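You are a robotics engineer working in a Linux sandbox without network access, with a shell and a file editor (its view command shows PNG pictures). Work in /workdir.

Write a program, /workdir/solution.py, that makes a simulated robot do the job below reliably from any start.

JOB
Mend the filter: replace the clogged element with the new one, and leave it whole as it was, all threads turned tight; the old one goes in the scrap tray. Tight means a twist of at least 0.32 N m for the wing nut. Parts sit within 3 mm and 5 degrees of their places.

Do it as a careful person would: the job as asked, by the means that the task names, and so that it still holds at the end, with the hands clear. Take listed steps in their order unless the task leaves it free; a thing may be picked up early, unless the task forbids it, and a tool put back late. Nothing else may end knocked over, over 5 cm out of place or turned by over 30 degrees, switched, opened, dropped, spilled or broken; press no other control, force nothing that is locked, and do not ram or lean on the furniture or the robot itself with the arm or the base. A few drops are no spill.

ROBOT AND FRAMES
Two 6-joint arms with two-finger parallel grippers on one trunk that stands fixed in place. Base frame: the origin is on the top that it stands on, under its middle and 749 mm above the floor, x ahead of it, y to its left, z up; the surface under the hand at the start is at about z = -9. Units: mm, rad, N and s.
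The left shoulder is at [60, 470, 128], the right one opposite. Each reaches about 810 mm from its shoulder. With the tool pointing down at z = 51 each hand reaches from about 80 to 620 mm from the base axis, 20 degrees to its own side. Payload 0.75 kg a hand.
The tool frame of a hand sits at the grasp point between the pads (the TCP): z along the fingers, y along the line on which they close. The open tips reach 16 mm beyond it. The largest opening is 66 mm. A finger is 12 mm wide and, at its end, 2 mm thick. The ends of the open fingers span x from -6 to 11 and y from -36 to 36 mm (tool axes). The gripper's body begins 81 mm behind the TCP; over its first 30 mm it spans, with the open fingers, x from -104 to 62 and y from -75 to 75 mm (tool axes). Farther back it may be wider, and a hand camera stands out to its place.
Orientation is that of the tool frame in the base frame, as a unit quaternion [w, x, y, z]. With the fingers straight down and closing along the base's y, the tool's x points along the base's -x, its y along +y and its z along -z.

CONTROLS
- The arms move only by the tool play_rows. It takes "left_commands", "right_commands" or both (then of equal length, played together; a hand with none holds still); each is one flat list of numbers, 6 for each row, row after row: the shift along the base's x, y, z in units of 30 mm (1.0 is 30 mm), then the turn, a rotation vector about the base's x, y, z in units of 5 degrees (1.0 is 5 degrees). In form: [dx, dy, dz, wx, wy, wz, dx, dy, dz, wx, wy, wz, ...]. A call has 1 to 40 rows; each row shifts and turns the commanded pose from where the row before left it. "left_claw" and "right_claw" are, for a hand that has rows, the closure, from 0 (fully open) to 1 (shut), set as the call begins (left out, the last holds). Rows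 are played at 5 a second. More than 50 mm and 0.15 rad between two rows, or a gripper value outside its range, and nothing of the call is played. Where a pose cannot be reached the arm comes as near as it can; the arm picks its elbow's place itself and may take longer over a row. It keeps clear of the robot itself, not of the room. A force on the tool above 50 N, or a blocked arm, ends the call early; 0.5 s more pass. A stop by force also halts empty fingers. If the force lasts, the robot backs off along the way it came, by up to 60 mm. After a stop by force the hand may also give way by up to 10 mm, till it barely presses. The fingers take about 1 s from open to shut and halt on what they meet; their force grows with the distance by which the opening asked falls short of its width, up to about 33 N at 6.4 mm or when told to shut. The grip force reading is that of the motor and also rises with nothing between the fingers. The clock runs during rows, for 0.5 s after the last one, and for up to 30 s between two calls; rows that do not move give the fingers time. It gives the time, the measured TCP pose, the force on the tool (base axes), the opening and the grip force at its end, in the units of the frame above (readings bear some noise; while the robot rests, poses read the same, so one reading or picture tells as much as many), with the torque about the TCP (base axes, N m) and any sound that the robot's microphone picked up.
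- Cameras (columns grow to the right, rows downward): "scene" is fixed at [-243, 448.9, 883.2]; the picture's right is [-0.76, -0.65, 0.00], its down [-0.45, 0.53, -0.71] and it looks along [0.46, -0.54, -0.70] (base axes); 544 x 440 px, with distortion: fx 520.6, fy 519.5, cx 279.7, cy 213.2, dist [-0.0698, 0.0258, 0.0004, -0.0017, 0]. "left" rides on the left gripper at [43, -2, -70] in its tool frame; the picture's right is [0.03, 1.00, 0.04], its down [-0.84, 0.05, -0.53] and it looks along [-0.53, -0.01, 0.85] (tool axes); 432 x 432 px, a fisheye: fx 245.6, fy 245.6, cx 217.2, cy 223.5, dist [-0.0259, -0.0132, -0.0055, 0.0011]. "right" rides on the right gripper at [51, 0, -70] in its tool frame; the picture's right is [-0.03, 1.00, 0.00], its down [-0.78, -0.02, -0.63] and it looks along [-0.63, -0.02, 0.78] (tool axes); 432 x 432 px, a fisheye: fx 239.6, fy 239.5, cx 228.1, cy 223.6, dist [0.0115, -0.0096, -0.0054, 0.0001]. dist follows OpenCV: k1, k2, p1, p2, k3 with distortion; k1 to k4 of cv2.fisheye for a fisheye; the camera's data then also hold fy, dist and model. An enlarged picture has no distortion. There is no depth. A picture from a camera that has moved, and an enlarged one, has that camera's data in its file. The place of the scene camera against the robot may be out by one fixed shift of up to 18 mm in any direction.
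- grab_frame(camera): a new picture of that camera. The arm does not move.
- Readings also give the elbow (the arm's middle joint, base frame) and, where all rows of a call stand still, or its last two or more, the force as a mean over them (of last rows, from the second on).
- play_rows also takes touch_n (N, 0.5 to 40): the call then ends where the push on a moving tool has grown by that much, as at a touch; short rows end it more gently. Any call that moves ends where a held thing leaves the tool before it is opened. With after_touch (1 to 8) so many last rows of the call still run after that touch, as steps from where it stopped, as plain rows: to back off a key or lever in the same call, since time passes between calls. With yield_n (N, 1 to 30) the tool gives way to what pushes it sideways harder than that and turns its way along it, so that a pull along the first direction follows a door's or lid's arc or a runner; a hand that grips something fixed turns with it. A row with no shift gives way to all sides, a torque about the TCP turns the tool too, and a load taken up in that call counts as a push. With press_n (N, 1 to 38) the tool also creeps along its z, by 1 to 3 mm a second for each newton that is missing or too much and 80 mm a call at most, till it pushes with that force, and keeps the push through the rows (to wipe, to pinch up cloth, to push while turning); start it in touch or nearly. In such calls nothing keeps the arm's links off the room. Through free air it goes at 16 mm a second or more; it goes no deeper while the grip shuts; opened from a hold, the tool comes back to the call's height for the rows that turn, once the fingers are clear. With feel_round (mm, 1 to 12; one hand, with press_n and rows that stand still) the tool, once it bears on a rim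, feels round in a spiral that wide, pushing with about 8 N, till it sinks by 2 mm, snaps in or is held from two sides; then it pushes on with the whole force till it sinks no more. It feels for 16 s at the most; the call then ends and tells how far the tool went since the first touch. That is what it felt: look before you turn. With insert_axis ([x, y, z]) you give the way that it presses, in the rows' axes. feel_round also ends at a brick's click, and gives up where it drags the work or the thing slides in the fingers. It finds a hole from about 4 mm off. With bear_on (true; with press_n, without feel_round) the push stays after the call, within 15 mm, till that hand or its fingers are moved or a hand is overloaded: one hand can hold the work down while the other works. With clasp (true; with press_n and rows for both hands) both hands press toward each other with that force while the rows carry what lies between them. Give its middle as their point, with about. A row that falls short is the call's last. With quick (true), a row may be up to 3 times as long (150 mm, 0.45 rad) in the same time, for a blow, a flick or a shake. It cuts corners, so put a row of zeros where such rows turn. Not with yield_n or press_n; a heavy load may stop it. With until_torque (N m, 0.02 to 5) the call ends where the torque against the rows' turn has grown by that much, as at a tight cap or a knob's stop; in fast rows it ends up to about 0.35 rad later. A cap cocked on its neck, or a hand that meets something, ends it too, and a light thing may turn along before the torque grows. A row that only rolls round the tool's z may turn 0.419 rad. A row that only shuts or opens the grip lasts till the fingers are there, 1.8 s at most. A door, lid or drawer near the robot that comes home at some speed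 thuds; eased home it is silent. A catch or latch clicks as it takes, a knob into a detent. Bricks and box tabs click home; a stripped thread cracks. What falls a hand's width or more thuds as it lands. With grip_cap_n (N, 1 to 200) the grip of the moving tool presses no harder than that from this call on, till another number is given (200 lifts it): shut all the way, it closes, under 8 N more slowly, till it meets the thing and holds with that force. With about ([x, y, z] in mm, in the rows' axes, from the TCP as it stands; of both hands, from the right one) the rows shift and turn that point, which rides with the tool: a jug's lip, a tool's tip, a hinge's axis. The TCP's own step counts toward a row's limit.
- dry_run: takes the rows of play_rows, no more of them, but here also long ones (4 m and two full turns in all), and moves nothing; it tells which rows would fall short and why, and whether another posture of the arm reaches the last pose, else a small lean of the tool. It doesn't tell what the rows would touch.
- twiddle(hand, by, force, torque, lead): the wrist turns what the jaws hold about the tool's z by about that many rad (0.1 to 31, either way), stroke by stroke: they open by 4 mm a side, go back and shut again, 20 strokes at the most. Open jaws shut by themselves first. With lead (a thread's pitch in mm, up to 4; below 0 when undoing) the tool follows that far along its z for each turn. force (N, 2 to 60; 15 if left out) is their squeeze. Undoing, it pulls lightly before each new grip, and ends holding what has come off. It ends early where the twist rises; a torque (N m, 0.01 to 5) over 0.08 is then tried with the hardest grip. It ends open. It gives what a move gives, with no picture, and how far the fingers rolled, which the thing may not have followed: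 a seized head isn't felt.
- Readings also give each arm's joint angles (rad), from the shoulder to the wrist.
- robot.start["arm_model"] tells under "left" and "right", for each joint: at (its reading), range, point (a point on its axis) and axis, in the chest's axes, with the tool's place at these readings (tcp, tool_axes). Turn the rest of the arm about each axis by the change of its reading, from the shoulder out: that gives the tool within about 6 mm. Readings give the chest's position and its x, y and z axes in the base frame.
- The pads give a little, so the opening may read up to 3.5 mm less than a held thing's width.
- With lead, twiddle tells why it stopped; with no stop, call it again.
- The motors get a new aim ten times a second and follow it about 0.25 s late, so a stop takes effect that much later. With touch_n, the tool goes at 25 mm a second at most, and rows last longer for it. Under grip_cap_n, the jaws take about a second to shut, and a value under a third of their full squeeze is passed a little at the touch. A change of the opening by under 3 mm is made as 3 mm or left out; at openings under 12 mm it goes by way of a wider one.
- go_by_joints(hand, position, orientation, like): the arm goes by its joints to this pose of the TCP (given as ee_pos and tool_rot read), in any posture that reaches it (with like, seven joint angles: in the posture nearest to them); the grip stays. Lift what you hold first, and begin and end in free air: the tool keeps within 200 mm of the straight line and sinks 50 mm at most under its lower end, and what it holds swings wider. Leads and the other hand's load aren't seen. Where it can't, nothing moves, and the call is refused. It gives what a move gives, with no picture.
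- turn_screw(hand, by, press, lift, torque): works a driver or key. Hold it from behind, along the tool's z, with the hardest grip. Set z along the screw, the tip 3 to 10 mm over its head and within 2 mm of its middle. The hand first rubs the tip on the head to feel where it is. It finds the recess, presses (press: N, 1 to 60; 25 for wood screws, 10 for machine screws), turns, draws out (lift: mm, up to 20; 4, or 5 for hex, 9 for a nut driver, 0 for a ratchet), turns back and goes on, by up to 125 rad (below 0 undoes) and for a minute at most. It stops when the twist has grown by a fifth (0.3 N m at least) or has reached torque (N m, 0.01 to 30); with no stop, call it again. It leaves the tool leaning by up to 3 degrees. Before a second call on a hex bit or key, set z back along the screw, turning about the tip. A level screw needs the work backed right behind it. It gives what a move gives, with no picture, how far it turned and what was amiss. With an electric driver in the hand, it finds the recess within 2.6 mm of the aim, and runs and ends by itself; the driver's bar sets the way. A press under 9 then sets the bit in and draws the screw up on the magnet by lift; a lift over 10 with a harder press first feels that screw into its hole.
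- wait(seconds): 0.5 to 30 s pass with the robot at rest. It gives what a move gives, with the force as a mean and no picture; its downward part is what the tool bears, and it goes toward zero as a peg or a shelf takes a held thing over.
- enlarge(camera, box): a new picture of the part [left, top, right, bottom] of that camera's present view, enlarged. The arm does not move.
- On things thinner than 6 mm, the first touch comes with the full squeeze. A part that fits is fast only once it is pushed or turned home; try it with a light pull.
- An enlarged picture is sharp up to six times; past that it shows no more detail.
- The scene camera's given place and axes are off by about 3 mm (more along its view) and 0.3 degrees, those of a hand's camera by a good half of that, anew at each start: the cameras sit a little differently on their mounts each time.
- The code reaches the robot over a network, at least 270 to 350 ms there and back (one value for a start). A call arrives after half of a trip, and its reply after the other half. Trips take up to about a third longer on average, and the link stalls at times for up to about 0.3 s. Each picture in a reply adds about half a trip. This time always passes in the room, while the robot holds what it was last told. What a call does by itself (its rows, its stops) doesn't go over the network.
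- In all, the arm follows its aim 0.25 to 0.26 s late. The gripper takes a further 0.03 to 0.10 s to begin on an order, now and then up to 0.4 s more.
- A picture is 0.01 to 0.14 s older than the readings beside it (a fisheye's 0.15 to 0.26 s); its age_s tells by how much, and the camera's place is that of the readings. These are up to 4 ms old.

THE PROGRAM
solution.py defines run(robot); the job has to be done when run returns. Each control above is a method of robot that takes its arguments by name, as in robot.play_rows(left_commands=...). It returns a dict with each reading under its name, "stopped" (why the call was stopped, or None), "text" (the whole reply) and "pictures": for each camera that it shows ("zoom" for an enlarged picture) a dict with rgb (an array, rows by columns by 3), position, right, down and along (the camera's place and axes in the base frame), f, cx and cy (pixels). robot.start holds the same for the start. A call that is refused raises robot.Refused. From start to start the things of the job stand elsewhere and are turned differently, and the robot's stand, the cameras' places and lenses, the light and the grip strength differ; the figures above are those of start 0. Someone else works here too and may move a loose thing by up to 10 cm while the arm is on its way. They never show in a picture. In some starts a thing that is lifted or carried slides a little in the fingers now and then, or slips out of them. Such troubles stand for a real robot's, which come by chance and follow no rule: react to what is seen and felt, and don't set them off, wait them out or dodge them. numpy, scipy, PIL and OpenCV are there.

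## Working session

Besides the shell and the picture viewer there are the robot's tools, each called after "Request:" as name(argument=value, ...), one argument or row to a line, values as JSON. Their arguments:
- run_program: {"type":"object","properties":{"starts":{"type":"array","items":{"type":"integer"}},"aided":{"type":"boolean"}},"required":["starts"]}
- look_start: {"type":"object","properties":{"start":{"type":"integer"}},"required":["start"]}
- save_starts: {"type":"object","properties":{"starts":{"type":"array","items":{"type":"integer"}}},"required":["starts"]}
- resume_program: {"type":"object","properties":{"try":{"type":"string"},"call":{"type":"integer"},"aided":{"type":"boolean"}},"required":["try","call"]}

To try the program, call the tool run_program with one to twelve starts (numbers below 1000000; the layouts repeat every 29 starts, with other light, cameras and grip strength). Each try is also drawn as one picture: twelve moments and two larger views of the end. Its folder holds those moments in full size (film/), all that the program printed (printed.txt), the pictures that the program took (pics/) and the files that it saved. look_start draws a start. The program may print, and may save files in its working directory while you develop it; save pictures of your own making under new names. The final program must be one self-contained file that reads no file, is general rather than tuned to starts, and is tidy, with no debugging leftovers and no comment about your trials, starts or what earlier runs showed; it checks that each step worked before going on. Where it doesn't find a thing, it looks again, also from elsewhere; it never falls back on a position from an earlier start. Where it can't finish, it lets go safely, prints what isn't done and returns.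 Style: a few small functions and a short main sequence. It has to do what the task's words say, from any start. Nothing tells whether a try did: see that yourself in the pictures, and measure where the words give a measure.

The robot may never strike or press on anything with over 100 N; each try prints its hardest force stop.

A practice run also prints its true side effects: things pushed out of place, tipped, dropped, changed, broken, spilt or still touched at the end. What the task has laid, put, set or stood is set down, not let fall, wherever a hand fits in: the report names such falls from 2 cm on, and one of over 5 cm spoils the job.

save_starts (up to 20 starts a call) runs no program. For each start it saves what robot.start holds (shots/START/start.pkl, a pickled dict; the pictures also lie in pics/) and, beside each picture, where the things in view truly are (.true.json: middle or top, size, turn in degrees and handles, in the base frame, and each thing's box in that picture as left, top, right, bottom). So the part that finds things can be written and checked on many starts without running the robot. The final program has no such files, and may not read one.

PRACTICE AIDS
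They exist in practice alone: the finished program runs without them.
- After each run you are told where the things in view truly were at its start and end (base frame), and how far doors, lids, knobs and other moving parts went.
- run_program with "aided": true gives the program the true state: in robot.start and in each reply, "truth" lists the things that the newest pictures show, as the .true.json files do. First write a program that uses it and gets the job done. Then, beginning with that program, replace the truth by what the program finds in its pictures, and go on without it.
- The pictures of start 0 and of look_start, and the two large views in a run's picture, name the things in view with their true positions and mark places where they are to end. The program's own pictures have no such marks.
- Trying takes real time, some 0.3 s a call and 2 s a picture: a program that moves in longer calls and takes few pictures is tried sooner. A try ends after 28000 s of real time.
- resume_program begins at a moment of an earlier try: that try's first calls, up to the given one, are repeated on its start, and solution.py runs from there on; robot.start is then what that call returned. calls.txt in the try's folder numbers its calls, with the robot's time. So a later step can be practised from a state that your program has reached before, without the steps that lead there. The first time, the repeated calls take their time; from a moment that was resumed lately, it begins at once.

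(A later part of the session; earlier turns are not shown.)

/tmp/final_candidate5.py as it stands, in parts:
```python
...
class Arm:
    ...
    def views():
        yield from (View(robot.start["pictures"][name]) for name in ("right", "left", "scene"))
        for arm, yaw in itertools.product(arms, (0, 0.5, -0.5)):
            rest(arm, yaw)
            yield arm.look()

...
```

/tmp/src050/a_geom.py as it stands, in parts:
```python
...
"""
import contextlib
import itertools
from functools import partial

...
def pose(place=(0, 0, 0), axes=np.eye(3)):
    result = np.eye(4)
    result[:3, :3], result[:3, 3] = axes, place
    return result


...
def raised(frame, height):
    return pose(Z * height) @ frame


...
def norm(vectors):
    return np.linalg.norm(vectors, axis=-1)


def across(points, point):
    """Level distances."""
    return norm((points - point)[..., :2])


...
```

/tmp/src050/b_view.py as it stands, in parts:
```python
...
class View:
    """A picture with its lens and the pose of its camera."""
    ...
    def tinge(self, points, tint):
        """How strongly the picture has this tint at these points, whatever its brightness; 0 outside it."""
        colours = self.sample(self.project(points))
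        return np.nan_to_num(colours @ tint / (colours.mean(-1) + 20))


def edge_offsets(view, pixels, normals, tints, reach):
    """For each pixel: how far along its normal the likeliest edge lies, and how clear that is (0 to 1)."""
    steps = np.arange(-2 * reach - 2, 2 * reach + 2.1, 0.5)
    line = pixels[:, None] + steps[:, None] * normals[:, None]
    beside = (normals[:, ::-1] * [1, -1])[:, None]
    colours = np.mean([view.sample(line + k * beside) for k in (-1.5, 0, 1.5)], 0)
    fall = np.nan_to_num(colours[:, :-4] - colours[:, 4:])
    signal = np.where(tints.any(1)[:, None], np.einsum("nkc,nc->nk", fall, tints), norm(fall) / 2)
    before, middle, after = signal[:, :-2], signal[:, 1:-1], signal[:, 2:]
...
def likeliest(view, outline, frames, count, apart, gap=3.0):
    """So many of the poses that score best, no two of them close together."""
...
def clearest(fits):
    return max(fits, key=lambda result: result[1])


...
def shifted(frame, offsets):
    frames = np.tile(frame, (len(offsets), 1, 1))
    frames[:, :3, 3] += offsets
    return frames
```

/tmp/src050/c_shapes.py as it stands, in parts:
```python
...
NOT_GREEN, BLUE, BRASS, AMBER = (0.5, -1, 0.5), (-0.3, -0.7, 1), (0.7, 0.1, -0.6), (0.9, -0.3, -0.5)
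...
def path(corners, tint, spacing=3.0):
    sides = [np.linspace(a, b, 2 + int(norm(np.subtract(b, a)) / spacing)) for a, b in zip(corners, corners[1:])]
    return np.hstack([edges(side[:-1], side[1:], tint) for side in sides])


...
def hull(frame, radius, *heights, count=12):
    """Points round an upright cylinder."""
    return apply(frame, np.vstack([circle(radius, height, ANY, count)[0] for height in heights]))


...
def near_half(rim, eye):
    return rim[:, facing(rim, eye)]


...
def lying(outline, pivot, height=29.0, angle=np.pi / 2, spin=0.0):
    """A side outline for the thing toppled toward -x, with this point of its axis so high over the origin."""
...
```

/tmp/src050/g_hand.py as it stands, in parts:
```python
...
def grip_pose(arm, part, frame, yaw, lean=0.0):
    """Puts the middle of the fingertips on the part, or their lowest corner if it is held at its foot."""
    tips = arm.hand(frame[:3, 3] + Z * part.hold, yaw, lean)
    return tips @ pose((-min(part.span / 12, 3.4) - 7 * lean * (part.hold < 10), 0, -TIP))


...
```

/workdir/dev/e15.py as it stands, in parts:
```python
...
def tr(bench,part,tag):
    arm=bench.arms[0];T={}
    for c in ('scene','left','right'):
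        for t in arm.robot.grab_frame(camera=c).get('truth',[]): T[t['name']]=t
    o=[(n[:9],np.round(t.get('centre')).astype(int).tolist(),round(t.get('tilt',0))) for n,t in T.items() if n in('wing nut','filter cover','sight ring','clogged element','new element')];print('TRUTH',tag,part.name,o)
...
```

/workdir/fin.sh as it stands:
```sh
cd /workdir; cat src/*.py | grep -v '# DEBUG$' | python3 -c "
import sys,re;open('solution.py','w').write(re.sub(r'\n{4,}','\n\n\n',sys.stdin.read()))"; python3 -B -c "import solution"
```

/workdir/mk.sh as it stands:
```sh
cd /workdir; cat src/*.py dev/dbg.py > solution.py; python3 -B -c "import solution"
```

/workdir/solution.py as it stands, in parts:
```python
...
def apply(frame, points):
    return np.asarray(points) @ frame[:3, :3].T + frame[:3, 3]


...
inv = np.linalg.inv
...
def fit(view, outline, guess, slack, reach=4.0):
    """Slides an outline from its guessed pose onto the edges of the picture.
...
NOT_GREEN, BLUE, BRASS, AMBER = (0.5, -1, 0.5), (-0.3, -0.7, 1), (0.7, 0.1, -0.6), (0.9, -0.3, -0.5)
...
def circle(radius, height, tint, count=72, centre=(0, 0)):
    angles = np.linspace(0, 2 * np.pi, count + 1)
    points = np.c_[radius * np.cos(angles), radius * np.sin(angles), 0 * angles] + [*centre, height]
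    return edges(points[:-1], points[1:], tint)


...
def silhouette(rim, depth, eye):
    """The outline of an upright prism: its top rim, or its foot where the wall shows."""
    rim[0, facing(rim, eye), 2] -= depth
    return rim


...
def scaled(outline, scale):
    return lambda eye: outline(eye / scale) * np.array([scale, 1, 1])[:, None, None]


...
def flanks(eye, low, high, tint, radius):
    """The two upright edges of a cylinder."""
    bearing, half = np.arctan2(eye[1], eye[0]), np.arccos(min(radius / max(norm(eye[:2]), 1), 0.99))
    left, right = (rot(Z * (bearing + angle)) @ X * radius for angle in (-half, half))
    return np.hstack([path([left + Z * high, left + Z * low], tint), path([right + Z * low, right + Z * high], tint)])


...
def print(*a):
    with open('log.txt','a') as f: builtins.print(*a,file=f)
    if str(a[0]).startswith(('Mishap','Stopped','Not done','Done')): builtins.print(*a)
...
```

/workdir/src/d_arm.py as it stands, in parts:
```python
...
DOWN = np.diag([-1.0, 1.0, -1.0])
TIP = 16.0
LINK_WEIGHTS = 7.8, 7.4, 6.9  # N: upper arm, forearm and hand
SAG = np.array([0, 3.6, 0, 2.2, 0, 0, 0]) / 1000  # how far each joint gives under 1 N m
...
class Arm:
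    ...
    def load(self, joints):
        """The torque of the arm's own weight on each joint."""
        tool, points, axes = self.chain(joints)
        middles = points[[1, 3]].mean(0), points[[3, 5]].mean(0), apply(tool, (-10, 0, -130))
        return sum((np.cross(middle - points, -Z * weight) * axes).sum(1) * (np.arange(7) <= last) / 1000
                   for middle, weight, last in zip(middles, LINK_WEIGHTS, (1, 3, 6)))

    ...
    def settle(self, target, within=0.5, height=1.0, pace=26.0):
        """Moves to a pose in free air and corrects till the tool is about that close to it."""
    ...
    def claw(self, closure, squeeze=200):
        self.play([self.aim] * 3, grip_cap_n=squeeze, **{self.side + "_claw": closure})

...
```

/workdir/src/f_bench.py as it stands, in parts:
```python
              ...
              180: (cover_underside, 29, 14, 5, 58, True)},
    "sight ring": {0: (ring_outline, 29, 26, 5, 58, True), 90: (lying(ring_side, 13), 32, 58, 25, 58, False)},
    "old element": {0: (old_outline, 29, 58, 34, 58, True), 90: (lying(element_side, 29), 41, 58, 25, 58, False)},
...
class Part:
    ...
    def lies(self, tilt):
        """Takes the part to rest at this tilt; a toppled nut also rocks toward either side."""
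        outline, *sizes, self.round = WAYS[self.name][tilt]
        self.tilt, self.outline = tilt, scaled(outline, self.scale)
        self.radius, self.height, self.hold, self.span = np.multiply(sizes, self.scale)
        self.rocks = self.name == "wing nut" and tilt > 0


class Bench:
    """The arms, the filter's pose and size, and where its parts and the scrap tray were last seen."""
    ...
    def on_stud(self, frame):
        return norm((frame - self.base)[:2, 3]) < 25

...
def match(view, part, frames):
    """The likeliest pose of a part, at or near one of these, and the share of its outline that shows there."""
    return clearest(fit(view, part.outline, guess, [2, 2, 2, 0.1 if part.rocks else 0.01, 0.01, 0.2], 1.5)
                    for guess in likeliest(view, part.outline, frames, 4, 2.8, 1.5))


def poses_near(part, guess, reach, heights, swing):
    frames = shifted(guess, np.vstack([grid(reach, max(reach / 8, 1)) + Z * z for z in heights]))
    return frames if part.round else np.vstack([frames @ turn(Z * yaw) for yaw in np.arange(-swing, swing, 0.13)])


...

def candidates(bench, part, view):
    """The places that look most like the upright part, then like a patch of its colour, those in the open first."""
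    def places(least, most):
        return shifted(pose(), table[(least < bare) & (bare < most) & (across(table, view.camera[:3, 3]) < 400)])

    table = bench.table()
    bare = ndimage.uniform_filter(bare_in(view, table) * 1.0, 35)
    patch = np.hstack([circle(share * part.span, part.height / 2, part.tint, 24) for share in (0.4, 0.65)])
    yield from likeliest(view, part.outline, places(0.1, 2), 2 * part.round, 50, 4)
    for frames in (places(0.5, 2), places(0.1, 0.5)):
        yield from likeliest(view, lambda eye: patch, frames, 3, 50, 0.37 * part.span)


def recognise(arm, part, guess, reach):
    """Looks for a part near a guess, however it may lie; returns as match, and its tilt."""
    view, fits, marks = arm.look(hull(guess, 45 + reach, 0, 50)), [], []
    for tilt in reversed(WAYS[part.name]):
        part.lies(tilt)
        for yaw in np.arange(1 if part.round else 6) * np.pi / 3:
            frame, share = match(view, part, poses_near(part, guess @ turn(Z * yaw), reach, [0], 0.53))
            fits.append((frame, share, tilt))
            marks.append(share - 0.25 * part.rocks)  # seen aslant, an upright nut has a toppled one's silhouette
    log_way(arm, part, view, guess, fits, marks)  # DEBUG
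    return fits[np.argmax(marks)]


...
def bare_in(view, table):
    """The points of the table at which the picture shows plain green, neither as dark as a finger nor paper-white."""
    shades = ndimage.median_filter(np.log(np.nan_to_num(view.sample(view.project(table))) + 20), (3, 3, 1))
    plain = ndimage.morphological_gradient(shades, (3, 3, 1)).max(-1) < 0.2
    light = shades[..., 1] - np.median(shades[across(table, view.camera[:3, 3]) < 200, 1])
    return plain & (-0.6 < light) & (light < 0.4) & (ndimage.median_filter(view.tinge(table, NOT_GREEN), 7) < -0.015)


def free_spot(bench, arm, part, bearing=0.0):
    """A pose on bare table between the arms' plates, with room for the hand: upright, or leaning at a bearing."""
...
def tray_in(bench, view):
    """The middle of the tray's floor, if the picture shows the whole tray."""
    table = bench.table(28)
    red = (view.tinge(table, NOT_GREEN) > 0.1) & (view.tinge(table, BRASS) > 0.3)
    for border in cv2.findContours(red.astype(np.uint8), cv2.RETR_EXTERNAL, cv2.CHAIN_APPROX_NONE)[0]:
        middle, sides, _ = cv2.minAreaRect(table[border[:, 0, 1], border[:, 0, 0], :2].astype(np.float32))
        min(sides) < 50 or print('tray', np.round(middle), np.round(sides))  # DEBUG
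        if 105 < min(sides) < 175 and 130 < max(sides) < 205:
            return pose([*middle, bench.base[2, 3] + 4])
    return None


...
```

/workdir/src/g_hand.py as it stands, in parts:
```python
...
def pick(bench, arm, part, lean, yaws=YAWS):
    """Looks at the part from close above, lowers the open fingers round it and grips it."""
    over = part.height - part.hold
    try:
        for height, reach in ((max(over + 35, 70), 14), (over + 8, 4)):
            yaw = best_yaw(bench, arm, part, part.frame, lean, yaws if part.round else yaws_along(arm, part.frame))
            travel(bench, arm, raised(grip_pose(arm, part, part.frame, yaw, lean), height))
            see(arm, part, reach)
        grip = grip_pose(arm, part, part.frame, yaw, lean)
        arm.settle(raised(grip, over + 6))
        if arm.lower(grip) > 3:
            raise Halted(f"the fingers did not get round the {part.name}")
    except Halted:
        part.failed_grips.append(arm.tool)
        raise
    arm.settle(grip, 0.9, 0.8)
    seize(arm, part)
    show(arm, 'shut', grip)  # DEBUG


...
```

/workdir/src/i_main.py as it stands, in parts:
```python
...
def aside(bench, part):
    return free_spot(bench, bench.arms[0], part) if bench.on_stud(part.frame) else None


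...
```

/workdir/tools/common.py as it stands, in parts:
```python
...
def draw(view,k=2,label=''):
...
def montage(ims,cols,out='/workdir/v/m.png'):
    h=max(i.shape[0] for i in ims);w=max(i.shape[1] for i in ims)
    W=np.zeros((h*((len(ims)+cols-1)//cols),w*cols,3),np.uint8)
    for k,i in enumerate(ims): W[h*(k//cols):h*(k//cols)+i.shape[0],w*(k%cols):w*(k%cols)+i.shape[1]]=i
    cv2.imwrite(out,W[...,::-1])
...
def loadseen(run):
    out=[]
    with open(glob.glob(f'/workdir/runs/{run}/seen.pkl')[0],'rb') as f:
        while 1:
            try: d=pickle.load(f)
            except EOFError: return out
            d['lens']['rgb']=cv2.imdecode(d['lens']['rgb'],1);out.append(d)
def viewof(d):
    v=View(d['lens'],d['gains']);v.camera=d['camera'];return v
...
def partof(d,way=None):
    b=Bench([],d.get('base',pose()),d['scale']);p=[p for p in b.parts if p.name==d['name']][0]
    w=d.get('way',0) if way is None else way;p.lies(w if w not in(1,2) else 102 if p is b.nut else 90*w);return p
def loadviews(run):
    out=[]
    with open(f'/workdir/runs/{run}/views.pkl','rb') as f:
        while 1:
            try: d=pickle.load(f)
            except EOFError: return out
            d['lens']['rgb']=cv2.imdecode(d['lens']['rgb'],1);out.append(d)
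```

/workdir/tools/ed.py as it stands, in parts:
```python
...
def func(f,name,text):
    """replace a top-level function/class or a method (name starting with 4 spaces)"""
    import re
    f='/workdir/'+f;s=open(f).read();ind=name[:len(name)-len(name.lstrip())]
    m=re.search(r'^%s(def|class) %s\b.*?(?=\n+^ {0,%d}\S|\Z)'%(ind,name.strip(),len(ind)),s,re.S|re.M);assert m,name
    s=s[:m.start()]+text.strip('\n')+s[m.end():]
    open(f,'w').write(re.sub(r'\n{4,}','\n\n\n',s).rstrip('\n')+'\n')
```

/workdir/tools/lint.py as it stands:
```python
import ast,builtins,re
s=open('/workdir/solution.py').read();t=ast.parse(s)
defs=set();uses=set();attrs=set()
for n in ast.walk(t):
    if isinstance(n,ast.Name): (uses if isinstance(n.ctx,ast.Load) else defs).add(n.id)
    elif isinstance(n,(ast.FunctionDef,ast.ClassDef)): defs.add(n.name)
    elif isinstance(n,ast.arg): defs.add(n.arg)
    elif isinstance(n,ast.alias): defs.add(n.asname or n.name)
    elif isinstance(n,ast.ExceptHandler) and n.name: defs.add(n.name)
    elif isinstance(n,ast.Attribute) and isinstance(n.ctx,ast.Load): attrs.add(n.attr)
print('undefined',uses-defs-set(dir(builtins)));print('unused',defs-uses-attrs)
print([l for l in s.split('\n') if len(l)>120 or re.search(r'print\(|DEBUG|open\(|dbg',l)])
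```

View /workdir/runs/053_start14/film.png

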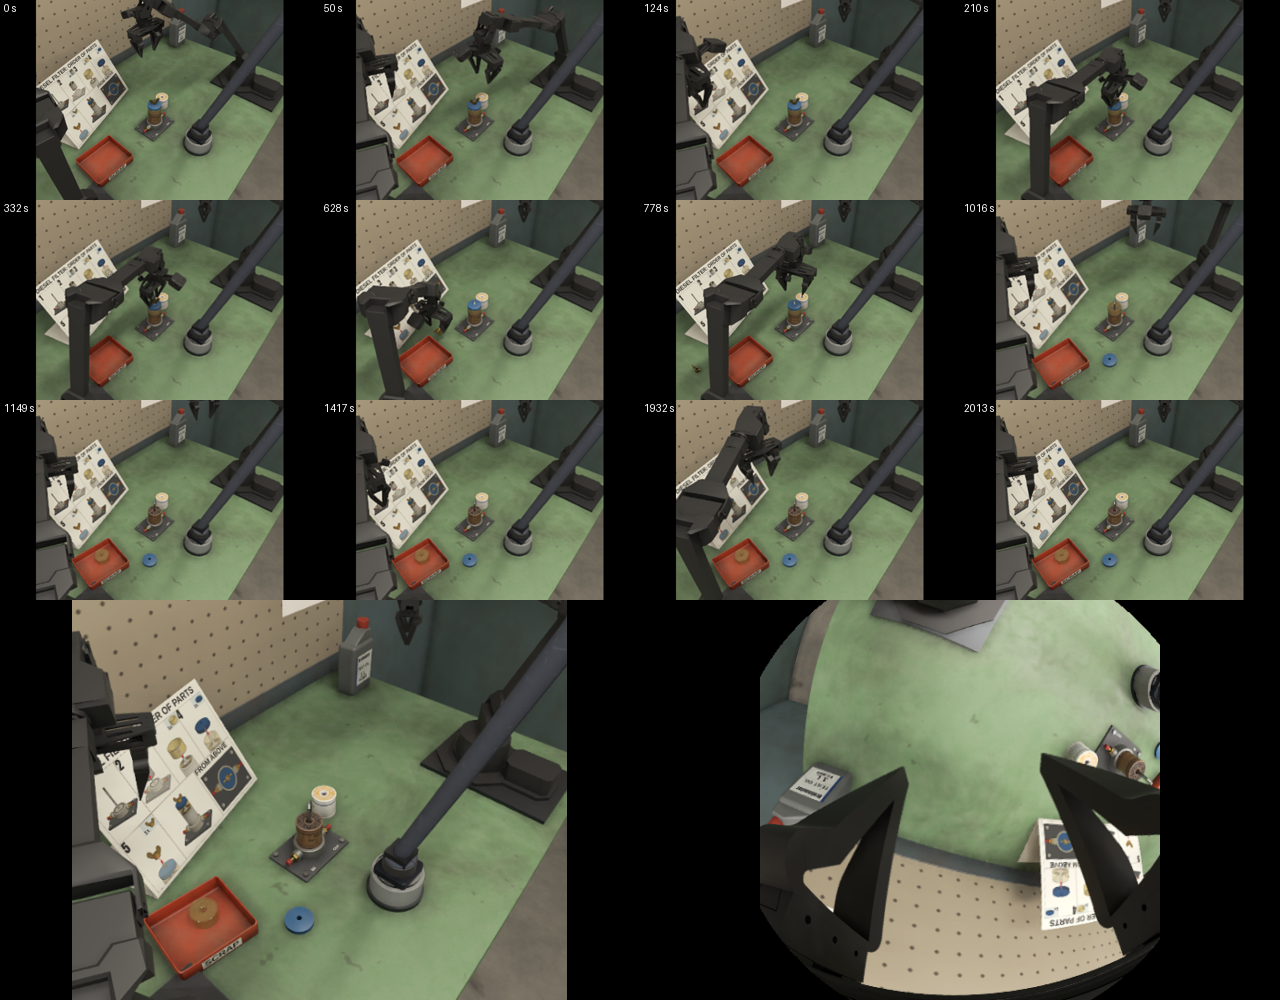

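```bash
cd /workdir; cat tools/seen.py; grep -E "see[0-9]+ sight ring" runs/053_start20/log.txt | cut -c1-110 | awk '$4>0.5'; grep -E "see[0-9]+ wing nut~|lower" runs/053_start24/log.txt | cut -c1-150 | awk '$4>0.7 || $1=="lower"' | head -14
```

```text
from common import *
S=loadseen(sys.argv[1]);ims=[]
for i in map(int,sys.argv[4:]):
    d=S[i];v=viewof(d);fr=d['frame']
    P=partof(d).outline(apply(inv(fr),v.camera[:3,3]))[0];px=v.project(apply(fr,P));z=np.zeros(len(px))
    v.dbg=px,0*px,z,z+1,z
    ims.append(draw(v,float(sys.argv[3]),f"{i} {d['name']} {d['share']:.2f}"))
montage(ims,int(sys.argv[2]))
    see21 sight ring 0.73 d [-0.   0.3 -1.2] seat [-0.   0.3 -1.2] tilt [-0.4 -0.3] hand [ 3.7  0.5 92.4]
    see22 sight ring 0.72 d [-0.4  0.   0.3] seat [-0.4  0.4 -1. ] tilt [-0.   0.1] hand [ 3.7  0.6 50.3]
    see24 sight ring 0.73 d [-4.3  1.  -1.9] seat [ -18.7 -238.4  -95.8] tilt [-0.1  0.5] hand [-17.7 -11.1 33
    see25 sight ring 0.73 d [ 0.9 -0.   0.1] seat [ -17.9 -238.4  -95.7] tilt [0.2 0.3] hand [-93.7 -28.6 337.
    see95 sight ring 0.76 d [1.3 2.8 0.9] seat [ -17.4 -235.5  -94.9] tilt [0.2 0.4] hand [ 1.8  2.4 90.3]
    see96 sight ring 0.76 d [ 0.   0.7 -0.1] seat [ -17.4 -234.8  -94.9] tilt [0.2 0.1] hand [ 2.4  0.3 50.4]
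    see98 sight ring 0.90 d [-4.1  3.3 -2. ] seat [ -28.5 -281.1  -95.9] tilt [-0.1  0.2] hand [ 16.2 -44.3 33
    see99 sight ring 0.90 d [ 0.1 -0.8  0.2] seat [ -28.4 -281.9  -95.8] tilt [0.3 0.4] hand [ -27.3 -109.2  3
    see100 sight ring 0.89 d [1.  1.9 1.3] seat [ -27.5 -279.2  -94.6] tilt [0.2 0.3] hand [ 1.9  0.  89.1]
    see101 sight ring 0.90 d [ 0.3  0.4 -0.1] seat [ -27.3 -278.8  -94.7] tilt [0.1 0.2] hand [ 2.6  0.1 50.7]
    see102 sight ring 0.74 d [ 0.   0.1 -1.6] seat [-0.   0.1 72.8] tilt [-0.   0.1] hand [ 2.9 -0.  22. ]
    see103 sight ring 0.59 d [ 0.1  0.1 -0.2] seat [ 0.8  1.8 -0.8] tilt [-0.4 -0.4] hand [ 2.7 -0.  22.1]
    see104 sight ring 0.67 d [-0.  -1.   0.1] seat [ 1.   1.2 -0.9] tilt [-0.   0.1] hand [ 4.4  0.3 57.3]
    see50 wing nut~102 0.84 d [ 0.2 -7.5 -0.4] seat [ -41.4   88.8 -138.4] tilt [-14.5   3.3] hand [-231.   116.   300.1]
    see51 wing nut~102 0.90 d [ 1.   2.5 -0.2] seat [ -40.4   91.2 -138.6] tilt [-14.7   3.5] hand [-306.8  145.   302.1]
    see52 wing nut~102 0.78 d [ 0.9 -5.3  0.3] seat [ -40.5   83.5 -138.1] tilt [-12.1   3.5] hand [-22.1  -2.1  83.9]
    lower 19.3/4/0 18.6/13/0
    see55 wing nut~102 0.81 d [-12.4   4.4   0.1] seat [ -44.    85.7 -137.9] tilt [-12.6   4.6] hand [-105.1 -227.8  325.7]
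    see56 wing nut~102 0.85 d [ 0.7 -3.1  0.1] seat [ -43.3   82.6 -137.8] tilt [-12.6   5. ] hand [-150.  -295.3  327.3]
    see57 wing nut~102 0.80 d [ 3.5 -2.4  0.3] seat [ -40.4   83.3 -137.6] tilt [-12.5   2.5] hand [-26.5  -3.1  82.4]
    see58 wing nut~102 0.72 d [ 0.9 -0.2  0.5] seat [ -39.6   83.1 -137.1] tilt [-15.6   4.4] hand [-11.    0.8  41.5]
    lower 16.3/1/0 13.3/9/0 12.5/12/1
    see60 wing nut~102 0.82 d [-11.8   5.2   1.1] seat [ -43.3   86.4 -136.9] tilt [-12.9   4.6] hand [-104.1 -225.6  328.2]
    see61 wing nut~102 0.83 d [-0.3 -2.5 -0.1] seat [ -43.7   84.  -136.9] tilt [-12.7   5. ] hand [-147.2 -293.2  330.6]
    see62 wing nut~102 0.80 d [ 2.9 -2.9 -0.8] seat [ -40.5   83.6 -137.7] tilt [-12.5   2.9] hand [-26.3  -3.2  83.3]
    see63 wing nut~102 0.74 d [ 0.9 -0.7  0.6] seat [ -39.6   82.9 -137.1] tilt [-15.5   4.7] hand [-10.   -0.2  41.6]
    lower 12.2/4/0 8.6/3/0 5.6/4/0 2.2/3/0 1.6/6/0 1.6/8/1 1.6/11/1
```

```bash
cd /workdir/tools; python3 seen.py 053_start20 4 0.75 22 24 95 96 98 100 101 104; cp ../v/m.png /tmp/a.png; python3 seen.py 053_start24 4 0.75 50 55 57 58; python3 -c "
import cv2,numpy as np
cv2.imwrite('/tmp/m.png',np.vstack([cv2.imread('/tmp/a.png'),cv2.imread('/workdir/v/m.png')]))"
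```

```text
(no output)
```

View /tmp/m.png

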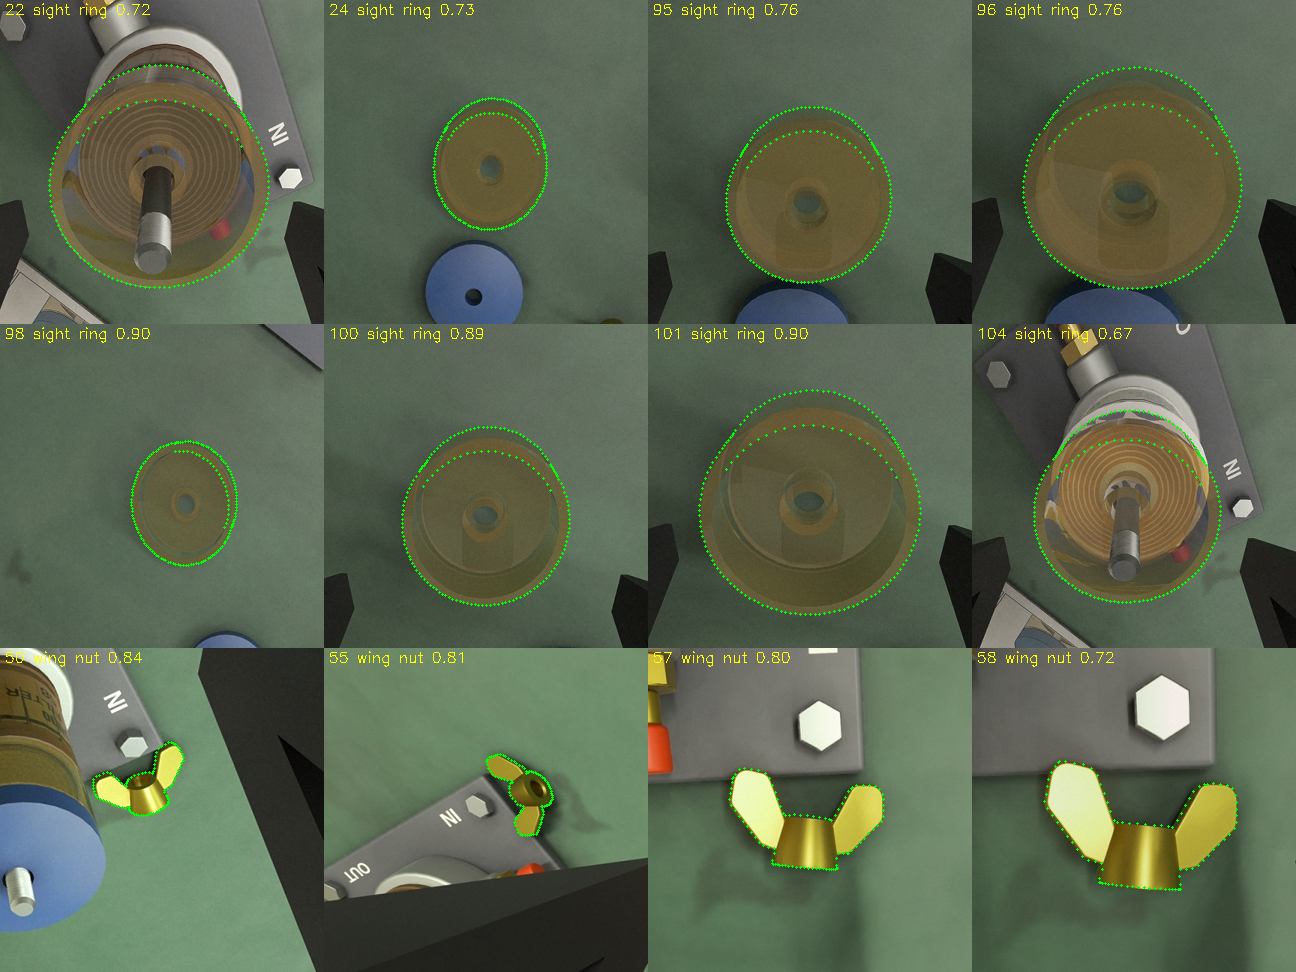

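```bash
cd /workdir; sh fin.sh; cat > tools/ring180.py <<'E'
from common import *
def bare(eye): return np.hstack([silhouette(circle(29, 25.3, AMBER, 120), 25.3, eye), flanks(eye, 2, 23, AMBER, 29)])
R={'near':[],'far':[]}
for f in sorted(glob.glob('/workdir/runs/0[2345]*/seen.pkl')):
    run=f.split('/')[-2]
    if int(run[:3])<28: continue
    out=[];n=0
    for i,d in enumerate(loadseen(run)):
        if d['name']!='sight ring' or d.get('way') or d['share']<.6 or abs((d['frame']-d['base'])[2,3])>8: continue
        h=apply(inv(d['tool']),d['frame'][:3,3])[2]
        if h<75 or (h<150 and n): continue
        n+=h<150 and run!='053_start20'
        v=viewof(d);a,b=(fit(v,scaled(o,d['scale']),d['frame'],[2,2,2,.01,.01,.2],1.5)[1] for o in (ring_outline,bare))
        if run=='053_start20' and i<98: print('OVER',i,round(h),'%.2f %.2f ratio %.2f'%(a,b,a/b))
        else: R['near' if h<150 else 'far'].append((round(a/b,2),round(a,2),run,i))
for k in R: print(k,len(R[k]),np.percentile([r[0] for r in R[k]],[0,5,25,50,75]),*[(float(a),float(b),c,e) for a,b,c,e in sorted(R[k])[:8]])
E
cd tools; timeout 500 python3 ring180.py
```

```text
OVER 24 334 0.73 0.87 ratio 0.83
OVER 25 337 0.73 0.90 ratio 0.81
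OVER 95 90 0.76 0.89 ratio 0.86
near 63 [0.84 0.92 0.98 0.99 1.  ] (0.84, 0.76, '032_start26', 133) (0.85, 0.75, '032_start7', 231) (0.91, 0.75, '033_start58', 43) (0.92, 0.69, '038_start14', 73) (0.96, 0.77, '035_start114', 41) (0.96, 0.77, '047_start168', 59) (0.96, 0.79, '033_start68', 33) (0.96, 0.86, '035_start116', 30)
far 63 [0.81 0.81 0.98 1.05 1.08] (0.81, 0.69, '037_start27', 122) (0.81, 0.72, '032_start26', 122) (0.81, 0.72, '032_start26', 123) (0.81, 0.72, '032_start7', 212) (0.81, 0.75, '037_start23', 111) (0.81, 0.76, '037_start23', 110) (0.81, 0.76, '037_start27', 131) (0.81, 0.76, '037_start27', 132)
```

```bash
cd /workdir; grep -H "TRUTH after sight" runs/03[2678]*/log.txt | cut -c1-170; cd tools; sed -i 's/^for k in R: print.*/import collections\nfor k in R:\n    D=collections.defaultdict(list)\n    for a,b,c,e in R[k]: D[c].append("%.2f\/%.2f"%(a,b))\n    if k=="far":\n        for c in D: print(c,*D[c])/' ring180.py; timeout 500 python3 ring180.py
```

```text
runs/032_start26/log.txt:TRUTH after sight ring []
runs/032_start7/log.txt:TRUTH after sight ring []
runs/037_start23/log.txt:TRUTH after sight ring []
runs/037_start27/log.txt:TRUTH after sight ring []
OVER 24 334 0.73 0.87 ratio 0.83
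OVER 25 337 0.73 0.90 ratio 0.81
OVER 95 90 0.76 0.89 ratio 0.86
032_start26 0.81/0.72 0.81/0.72
032_start7 1.08/0.77 1.13/0.63 1.14/0.64 1.08/0.69 0.98/0.78 1.06/0.76 1.13/0.64 1.12/0.64 1.08/0.69 1.16/0.68 1.16/0.68 0.81/0.72 0.82/0.71 0.83/0.75
033_start56 0.99/0.99 1.00/0.83
033_start58 0.95/0.74 0.91/0.71 0.95/0.76
035_start110 1.00/0.85 1.01/0.92
035_start116 0.98/0.89 0.97/0.86
037_start23 0.81/0.76 0.81/0.75
037_start27 0.81/0.69 0.81/0.76 0.81/0.76
040_start127 1.02/0.88 0.98/0.94
040_start128 1.04/0.83 1.08/0.76
041_start128 0.98/0.91 1.00/0.96
053_start14 1.06/0.72 1.07/0.77 1.05/0.78 1.06/0.82 1.05/0.82 1.06/0.77 1.06/0.80 1.09/0.75 1.02/0.63 1.16/0.60 1.16/0.61 1.15/0.61 1.04/0.61 1.03/0.72 1.05/0.72 1.06/0.74 1.04/0.82 1.05/0.80 1.06/0.77 1.06/0.75 1.08/0.74 1.17/0.61 1.17/0.62 1.18/0.62 1.12/0.64
053_start20 0.98/0.90 0.99/0.90
```

```bash
cd /workdir/tools; grep -h "TRUTH" ../runs/032_start26/log.txt ../runs/037_start23/log.txt | cut -c1-150 | tail -12; python3 - <<'E'
from common import *
ims=[]
def add(run,idx):
    S=loadseen(run)
    if idx is None: idx=[i for i,d in enumerate(S) if d['name']=='sight ring' and d['share']>.76 and abs((d['frame']-d['base'])[2,3])<8][:2]
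    for i in idx: d=S[i];ims.append(draw(viewof(d),.55,f"{run} {i} {d['share']:.2f}"));print(run,i,d['frame'][:3,3])
add('032_start26',[122,133]);add('032_start7',[212,231]);add('037_start23',[110]);add('037_start27',[131]);add('033_start58',[43]);add('035_start116',[30]);add('053_start14',None)
montage(ims,5,'/tmp/m.png')
E
```

```text
TRUTH after wing nut []
TRUTH upset cover []
TRUTH after cover []
TRUTH after new element []
TRUTH upset sight ring [('sight ring', [322.0, -467.0, 24.0], 90)]
TRUTH after sight ring []
TRUTH upset cover [('filter cover', [299.0, 430.0, 0.0], 180)]
TRUTH after cover []
TRUTH upset new element [('new element', [321.0, -310.0, 21.0], 90)]
TRUTH after new element []
TRUTH upset sight ring [('sight ring', [367.0, 519.0, 21.0], 90)]
TRUTH after sight ring []
032_start26 122 [ 322.52 -469.78   -3.24]
032_start26 133 [ 326.17 -469.41   -0.57]
032_start7 212 [ 170.77 -703.44   -1.73]
032_start7 231 [ 176.16 -704.24   -0.09]
037_start23 110 [366.47 519.5   -2.89]
037_start27 131 [403.54 412.79  -0.13]
033_start58 43 [ 407.34 -405.49  -12.53]
035_start116 30 [  54.58 -166.43  -12.48]
053_start14 182 [251.91 -69.31  -9.37]
053_start14 186 [251.89 -69.38  -8.84]
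```

View /tmp/m.png

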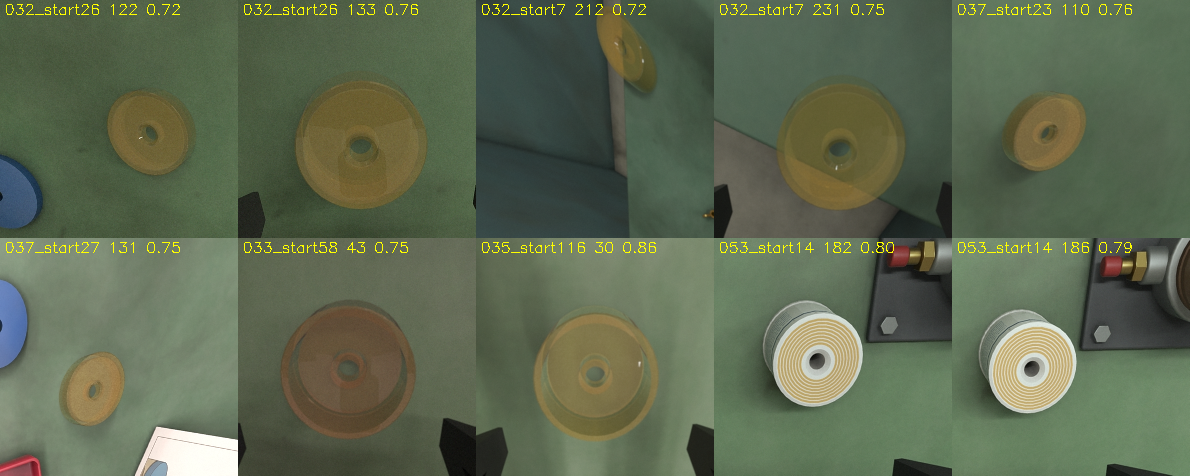

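```bash
cd /workdir; ls runs/037_start23/pics | grep -c true; grep -c TRUTH runs/037_start2[37]/log.txt runs/032_start{26,7}/log.txt; grep -n -A1 -B3 "TRUTH after sight" runs/037_start23/log.txt | cut -c1-160; python3 - <<'E'
import json
for s in (20,):
  for c in ('scene','right'):
    for t in json.load(open(f'/workdir/shots/{s}/pics/000_{c}.true.json'))['things']:
        if t['name'] in('sight ring','new element'): print(c,t)
E
grep -h TRUTH runs/053_start20/log.txt | wc -l; sed -n 1,6p dev/e11.py
```

```text
0
runs/037_start23/log.txt:6
runs/037_start27/log.txt:6
runs/032_start26/log.txt:8
runs/032_start7/log.txt:11
251-    ways ['0.76', '0.35']
252-    see111 sight ring 0.75 d [-0.9  1.6 -0.5] seat [ 64.9 488.3 -88.9] tilt [0.2 0.2] hand [-31.5 279.7 336.1]
253-    ways ['0.75', '0.31']
254:TRUTH after sight ring []
255-tray [318. 238.] [165. 135.]
scene {'name': 'new element', 'centre': [197.0, -210.0, 24.0], 'size': [58.0, 58.0, 58.0], 'yaw': -122.0, 'tilt': 0, 'foot_top_z': [-4.0, 53.0], 'box': [301, 235, 329, 270]}
scene {'name': 'sight ring', 'centre': [285.0, -118.0, 102.0], 'size': [58.0, 58.0, 26.0], 'yaw': -95.0, 'tilt': 0, 'foot_top_z': [89.0, 115.0], 'box': [244, 222, 271, 238]}
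right {'name': 'new element', 'centre': [197.0, -210.0, 24.0], 'size': [58.0, 58.0, 58.0], 'yaw': -122.0, 'tilt': 0, 'foot_top_z': [-4.0, 53.0], 'box': [198, 11, 244, 51]}
right {'name': 'sight ring', 'centre': [285.0, -118.0, 102.0], 'size': [58.0, 58.0, 26.0], 'yaw': -95.0, 'tilt': 0, 'foot_top_z': [89.0, 115.0], 'box': [266, 72, 301, 111]}
8
def truths(bench):
    arm=bench.arms[0];T={}
    for c in ('scene','left','right'):
        for t in arm.robot.grab_frame(camera=c).get('truth',[]): T.setdefault(t['name'],{}).update(t)
    return T
def tr(bench,part,tag):
```

```bash
cd /workdir; python3 - <<'E'
import sys;sys.path.insert(0,'tools');from ed import *
func('src/c_shapes.py','ring_outline','''
def ring_wall(eye):
    return np.hstack([silhouette(circle(29, 25.3, AMBER, 120), 25.3, eye), flanks(eye, 2, 23, AMBER, 29)])


def ring_outline(eye):
    """The inner edge of the rim shows only while the ring's open side is up."""
    return np.hstack([ring_wall(eye), near_half(circle(25.3, 25.3, np.negative(AMBER)), eye)])
''')
sub('src/f_bench.py','''90: (lying(ring_side, 13), 32, 58, 25, 58, False)},''','''90: (lying(ring_side, 13), 32, 58, 25, 58, False),
                   180: (ring_wall, 29, 26, 12, 58, True)},''',
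'''        self.rocks = self.name == "wing nut" and tilt > 0
''','''        self.rocks = self.name == "wing nut" and tilt > 0
        self.doubt = 0.25 * self.rocks + 0.11 * (outline is ring_wall)  # these outlines fit the upright part too
''',
'''marks.append(share - 0.25 * part.rocks)  # seen aslant, an upright nut has a toppled one's silhouette''','marks.append(share - part.doubt)',
'''    """The likeliest pose of a part, at or near one of these, and the share of its outline that shows there."""
''','''    """The likeliest pose of a part, at or near one of these, and the share of its outline that shows there."""
    if view.red(hull(frames[len(frames) // 2], part.radius + 8, 0, count=24)).mean() > 0.3:
        view = view.without_red()
''',
'''    red = (view.tinge(table, NOT_GREEN) > 0.1) & (view.tinge(table, BRASS) > 0.3)
    for border in cv2.findContours(red.astype(np.uint8),''','''    for border in cv2.findContours(view.red(table).astype(np.uint8),''')
func('src/f_bench.py','candidates','''
def candidates(bench, part, view):
    """The places that look most like the upright part, then like a patch of its colour, those in the open first."""
    def places(chosen):
        return shifted(pose(), table[chosen & (across(table, view.camera[:3, 3]) < 400)])

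    def patch(_):
        return np.hstack([circle(share * part.span, part.height / 2, part.tint, 24) for share in (0.4, 0.65)])

    table, gap = bench.table(), 0.37 * part.span
    bare = ndimage.uniform_filter(bare_in(view, table) * 1.0, 35)
    in_tray = raised(places(across(table, bench.tray[:3, 3]) < 75), 4)
    return [*likeliest(view, part.outline, places(bare > 0.1), 2 * part.round, 50, 4),
            *likeliest(view, patch, places(bare > 0.5), 3, 50, gap),
            *likeliest(view.without_red(), patch, in_tray, 1, 50, gap),
            *likeliest(view, patch, places((0.1 < bare) & (bare < 0.5)), 3, 50, gap)]
''')
sub('src/f_bench.py','in_tray = raised(','tray = raised(','patch, in_tray, 1','patch, tray, 1')
sub('src/b_view.py','''        return np.nan_to_num(colours @ tint / (colours.mean(-1) + 20))
''','''        return np.nan_to_num(colours @ tint / (colours.mean(-1) + 20))

    def red(self, points):
        return (self.tinge(points, NOT_GREEN) > 0.1) & (self.tinge(points, BRASS) > 0.3)

    def without_red(self):
        """A copy in which red has turned green, so that a part in the tray looks as it does on the table."""
        view, (red, green, blue) = copy.copy(self), cv2.split(self.image)
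        view.image = cv2.merge([np.minimum(red, 2.8 * green - red), green, blue])
        return view
''')
sub('src/a_geom.py','import contextlib\n','import contextlib\nimport copy\n')
sub('src/g_hand.py','''        grip = grip_pose(arm, part, part.frame, yaw, lean)
        arm.settle(raised(grip, over + 6))
''','''        grip = grip_pose(arm, part, part.frame, yaw, lean)
        if part.failed_grips:
            arm.claw(max(0, 1 - (part.span + 9) / OPENING))
        arm.settle(raised(grip, over + 6))
''')
sub('src/d_arm.py','TIP = 16.0\n','TIP, OPENING = 16.0, 66.0\n')
sub('src/i_main.py','''    return free_spot(bench, bench.arms[0], part) if bench.on_stud(part.frame) else None
''','''    in_the_way = bench.on_stud(part.frame) or norm((part.frame - bench.tray)[:2, 3]) < 75
    return free_spot(bench, bench.arms[0], part) if in_the_way else None
''')
E
cat > tools/tray1.py <<'E'
from common import *
import common
common.log_way=lambda *a:None
# old element in the tray: with and without recolouring
red=View.red;R=[]
for f in sorted(glob.glob('/workdir/runs/04[17]*/seen.pkl')):
    run=f.split('/')[-2]
    for i,d in enumerate(loadseen(run)):
        v=viewof(d);p=partof(d)
        if d['share']>.45 and red(v,hull(d['guess'],p.radius+8,0,count=24)).mean()>.3:
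            fr,sh=clearest(match(v,p,F) for F in(d['guess'][None],poses_near(p,d['guess'],d['reach'],(-3,0,3),1.6)))
            print(run[4:],i,d['name'],'z%.0f %.2f -> %.2f d %.1f'%((d['frame']-d['base'])[2,3],d['share'],sh,norm((fr-d['frame'])[:3,3])),end=' | ')
print()
for f in sorted(glob.glob('/workdir/runs/036*/views.pkl'))+['/workdir/runs/053_start14/views.pkl']:
    run=f.split('/')[-2];tr=[l for l in open(f'/workdir/runs/{run}/log.txt') if l.startswith('tray')][0];xy=np.array(tr.split('[')[1].split(']')[0].split(),float);out=[]
    for d in [d for d in loadviews(run) if d['side']=='left'][-5:]:
        b=Bench([],d['base'],d['scale']);b.tray=pose([*xy,d['base'][2,3]+4]);p=b.ring if '053' in run else b.nut
        out+=[c[:2,3] for c in candidates(b,p,viewof(d)) if c[2,3]>d['base'][2,3]+2]
    print(run,xy,*out)
E
cd tools; timeout 550 python3 tray1.py; grep -h TRUTH ../runs/036*/log.txt | cut -c1-120 | head -5
```

```text
start127 27 old element z70 0.88 -> 0.88 d 0.0 | start127 28 old element z2 0.92 -> 0.94 d 0.1 | start128 22 old element z65 0.79 -> 0.24 d 13.5 | start128 23 old element z3 0.85 -> 0.87 d 0.2 | start135 25 old element z71 0.93 -> 0.94 d 0.0 | start135 26 old element z6 0.95 -> 0.93 d 0.1 | start136 25 old element z71 0.81 -> 0.79 d 0.3 | start136 26 old element z3 0.94 -> 0.94 d 0.1 | start137 28 old element z66 0.73 -> 0.73 d 0.1 | start137 29 old element z5 0.92 -> 0.92 d 0.1 | start138 26 old element z72 0.89 -> 0.91 d 0.0 | start138 27 old element z3 0.98 -> 0.94 d 0.1 | start139 38 old element z73 0.96 -> 0.95 d 0.5 | start139 39 old element z4 0.96 -> 0.95 d 0.3 | start140 27 old element z73 0.98 -> 0.98 d 0.0 | start140 28 old element z3 0.96 -> 0.95 d 0.2 | start141 26 old element z77 0.80 -> 0.80 d 0.0 | start141 27 old element z4 0.92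 -> 0.87 d 0.1 | start142 29 old element z73 0.96 -> 0.96 d 0.0 | start142 30 old element z4 0.96 -> 0.96 d 0.3 | start143 34 old element z71 0.92 -> 0.96 d 0.1 | start143 35 old element z4 0.95 -> 0.94 d 0.3 | start144 38 old element z73 0.94 -> 0.97 d 0.1 | start144 39 old element z6 0.95 -> 0.94 d 0.2 | start157 22 old element z77 0.75 -> 0.75 d 0.0 | start157 23 old element z3 0.86 -> 0.87 d 0.2 | start158 26 old element z72 0.93 -> 0.92 d 0.0 | start158 27 old element z5 0.97 -> 0.94 d 0.1 | start159 26 old element z73 0.98 -> 0.98 d 0.1 | start159 27 old element z3 0.94 -> 0.96 d 0.2 | start160 28 old element z70 0.93 -> 0.95 d 0.0 | start160 29 old element z3 0.98 -> 0.96 d 0.1 | start161 28 old element z72 0.82 -> 0.81 d 0.0 | start161 29 old element z6 0.95 -> 0.95 d 0.1 | start162 26 old element z72 0.90 -> 0.90 d 0.1 | start162 27 old element z4 0.93 -> 0.92 d 1.0 | start163 27 old element z72 0.90 -> 0.92 d 0.0 | start163 28 old element z4 0.93 -> 0.93 d 0.1 | start164 25 old element z73 0.92 -> 0.93 d 0.0 | start164 26 old element z5 0.96 -> 0.93 d 0.1 | start165 25 old element z71 0.89 -> 0.89 d 0.1 | start165 26 old element z3 0.95 -> 0.92 d 0.1 | start166 25 old element z72 0.73 -> 0.73 d 0.1 | start166 26 old element z4 0.92 -> 0.91 d 0.1 | start167 26 old element z71 0.95 -> 0.94 d 0.0 | start167 27 old element z2 0.96 -> 0.96 d 0.2 | start168 38 old element z73 0.96 -> 0.97 d 0.1 | start168 39 old element z4 0.98 -> 0.94 d 0.2 | 
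036_start14 [198. 288.] [155. 230.] [125. 295.] [155. 315.] [140. 285.] [125. 305.]
036_start23 [314. 251.] [310. 205.] [310. 205.] [310. 205.] [310. 205.] [315. 205.]
036_start27 [320. 260.] [305. 250.] [290. 250.] [280. 245.] [290. 245.] [285. 245.]
036_start28 [165. 270.] [135. 215.] [140. 225.] [130. 210.] [140. 230.] [130. 210.]
053_start14 [198. 288.] [225. 280.] [225. 280.] [225. 280.] [225. 290.] [225. 295.]
TRUTH upset wing nut [('wing nut', [301.0, 483.0, -3.0], 103)]
TRUTH after wing nut []
TRUTH after wing nut []
TRUTH upset wing nut [('wing nut', [24.0, 230.0, 7.0], 103)]
TRUTH after wing nut []
```

```bash
cd /workdir; python3 - <<'E'
import sys;sys.path.insert(0,'tools');from ed import *
sub('src/f_bench.py','patch, tray, 1','patch, tray, 2')
E
sh fin.sh; python3 tools/lint.py; awk 'length>120' solution.py; cp solution.py /tmp/final_candidate6.py; rm -rf /tmp/src054; cp -r src /tmp/src054
```

```text
undefined set()
unused {'__init__', '_', 'run'}
['            print(f"Mishap: {trouble}")', '        print(f"Stopped: {trouble}")', '    print("Not done: " + "; ".join(step[0] for step in to_do) if to_do else "Done")']
```

Request:
run_program(
  starts=[205,206],
)

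```text
start 205: the program ran to its end; ended at 1687 s after 879 calls; force stops 0; side effects: none; picture: runs/054_start205/film.png
truly, at the start (base frame, mm): new element middle [353.0, -245.0, 26.0], turned -103.0 degrees; sight ring middle [302.0, -66.0, 107.0], turned -89.0 degrees; filter cover middle [302.0, -66.0, 128.0], turned -89.0 degrees; wing nut middle [302.0, -66.0, 150.0], turned -176.0 degrees; clogged element middle [302.0, -66.0, 63.0], turned -89.0 degrees; scrap tray top [356.0, 195.0, -1.0], turned -75.0 degrees; scrap tray middle [356.0, 195.0, 12.0], turned -75.0 degrees; leaflet middle [610.0, -15.0, 123.0], turned -94.0 degrees
truly, at the end (base frame, mm): new element middle [304.0, -66.0, 63.0], turned -67.0 degrees; sight ring middle [303.0, -65.0, 107.0], turned -89.0 degrees; filter cover middle [301.0, -67.0, 128.0], turned -90.0 degrees; wing nut middle [302.0, -66.0, 148.0], turned 96.0 degrees; clogged element middle [364.0, 194.0, 29.0], turned -65.0 degrees; scrap tray top [356.0, 195.0, -1.0], turned -75.0 degrees; scrap tray middle [356.0, 195.0, 12.0], turned -75.0 degrees
Mishap: the new element is not where it was expected
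Done

start 206: the program ran to its end; ended at 1502 s after 784 calls; force stops 0; side effects: none; picture: runs/054_start206/film.png
truly, at the start (base frame, mm): new element middle [210.0, -313.0, 23.0], turned 144.0 degrees; sight ring middle [210.0, -156.0, 103.0], turned -92.0 degrees; filter cover middle [210.0, -156.0, 123.0], turned -92.0 degrees; wing nut middle [210.0, -156.0, 144.0], turned -154.0 degrees; clogged element middle [210.0, -156.0, 60.0], turned -92.0 degrees; scrap tray top [80.0, 187.0, -2.0], turned -110.0 degrees; leaflet middle [463.0, -226.0, 126.0], turned -91.0 degrees; diesel filter box middle [556.0, 482.0, 30.0], turned -108.0 degrees; diesel filter box middle [575.0, 381.0, 30.0], turned -149.0 degrees
truly, at the end (base frame, mm): new element middle [211.0, -155.0, 60.0], turned 162.0 degrees; sight ring middle [211.0, -155.0, 103.0], turned -92.0 degrees; filter cover middle [211.0, -156.0, 123.0], turned -91.0 degrees; wing nut middle [210.0, -156.0, 143.0], turned 177.0 degrees; clogged element middle [76.0, 182.0, 27.0], turned -79.0 degrees; scrap tray top [80.0, 187.0, -2.0], turned -110.0 degrees; leaflet middle [463.0, -226.0, 126.0], turned -91.0 degrees; scrap tray middle [80.0, 187.0, 11.0], turned -110.0 degrees; diesel filter box middle [575.0, 381.0, 30.0], turned -149.0 degrees; diesel filter box middle [556.0, 482.0, 30.0], turned -108.0 degrees
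Done
```

```bash
cd /workdir; cat >> dev/e15.py <<'E'
_search=search
def search(bench,part):
    _search(bench,part);print('FOUND',part.name,part.tilt,part.frame[:3,3]);tr(bench,part,'found')
E
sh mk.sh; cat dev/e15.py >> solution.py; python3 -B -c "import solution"
```

```text
(no output)
```

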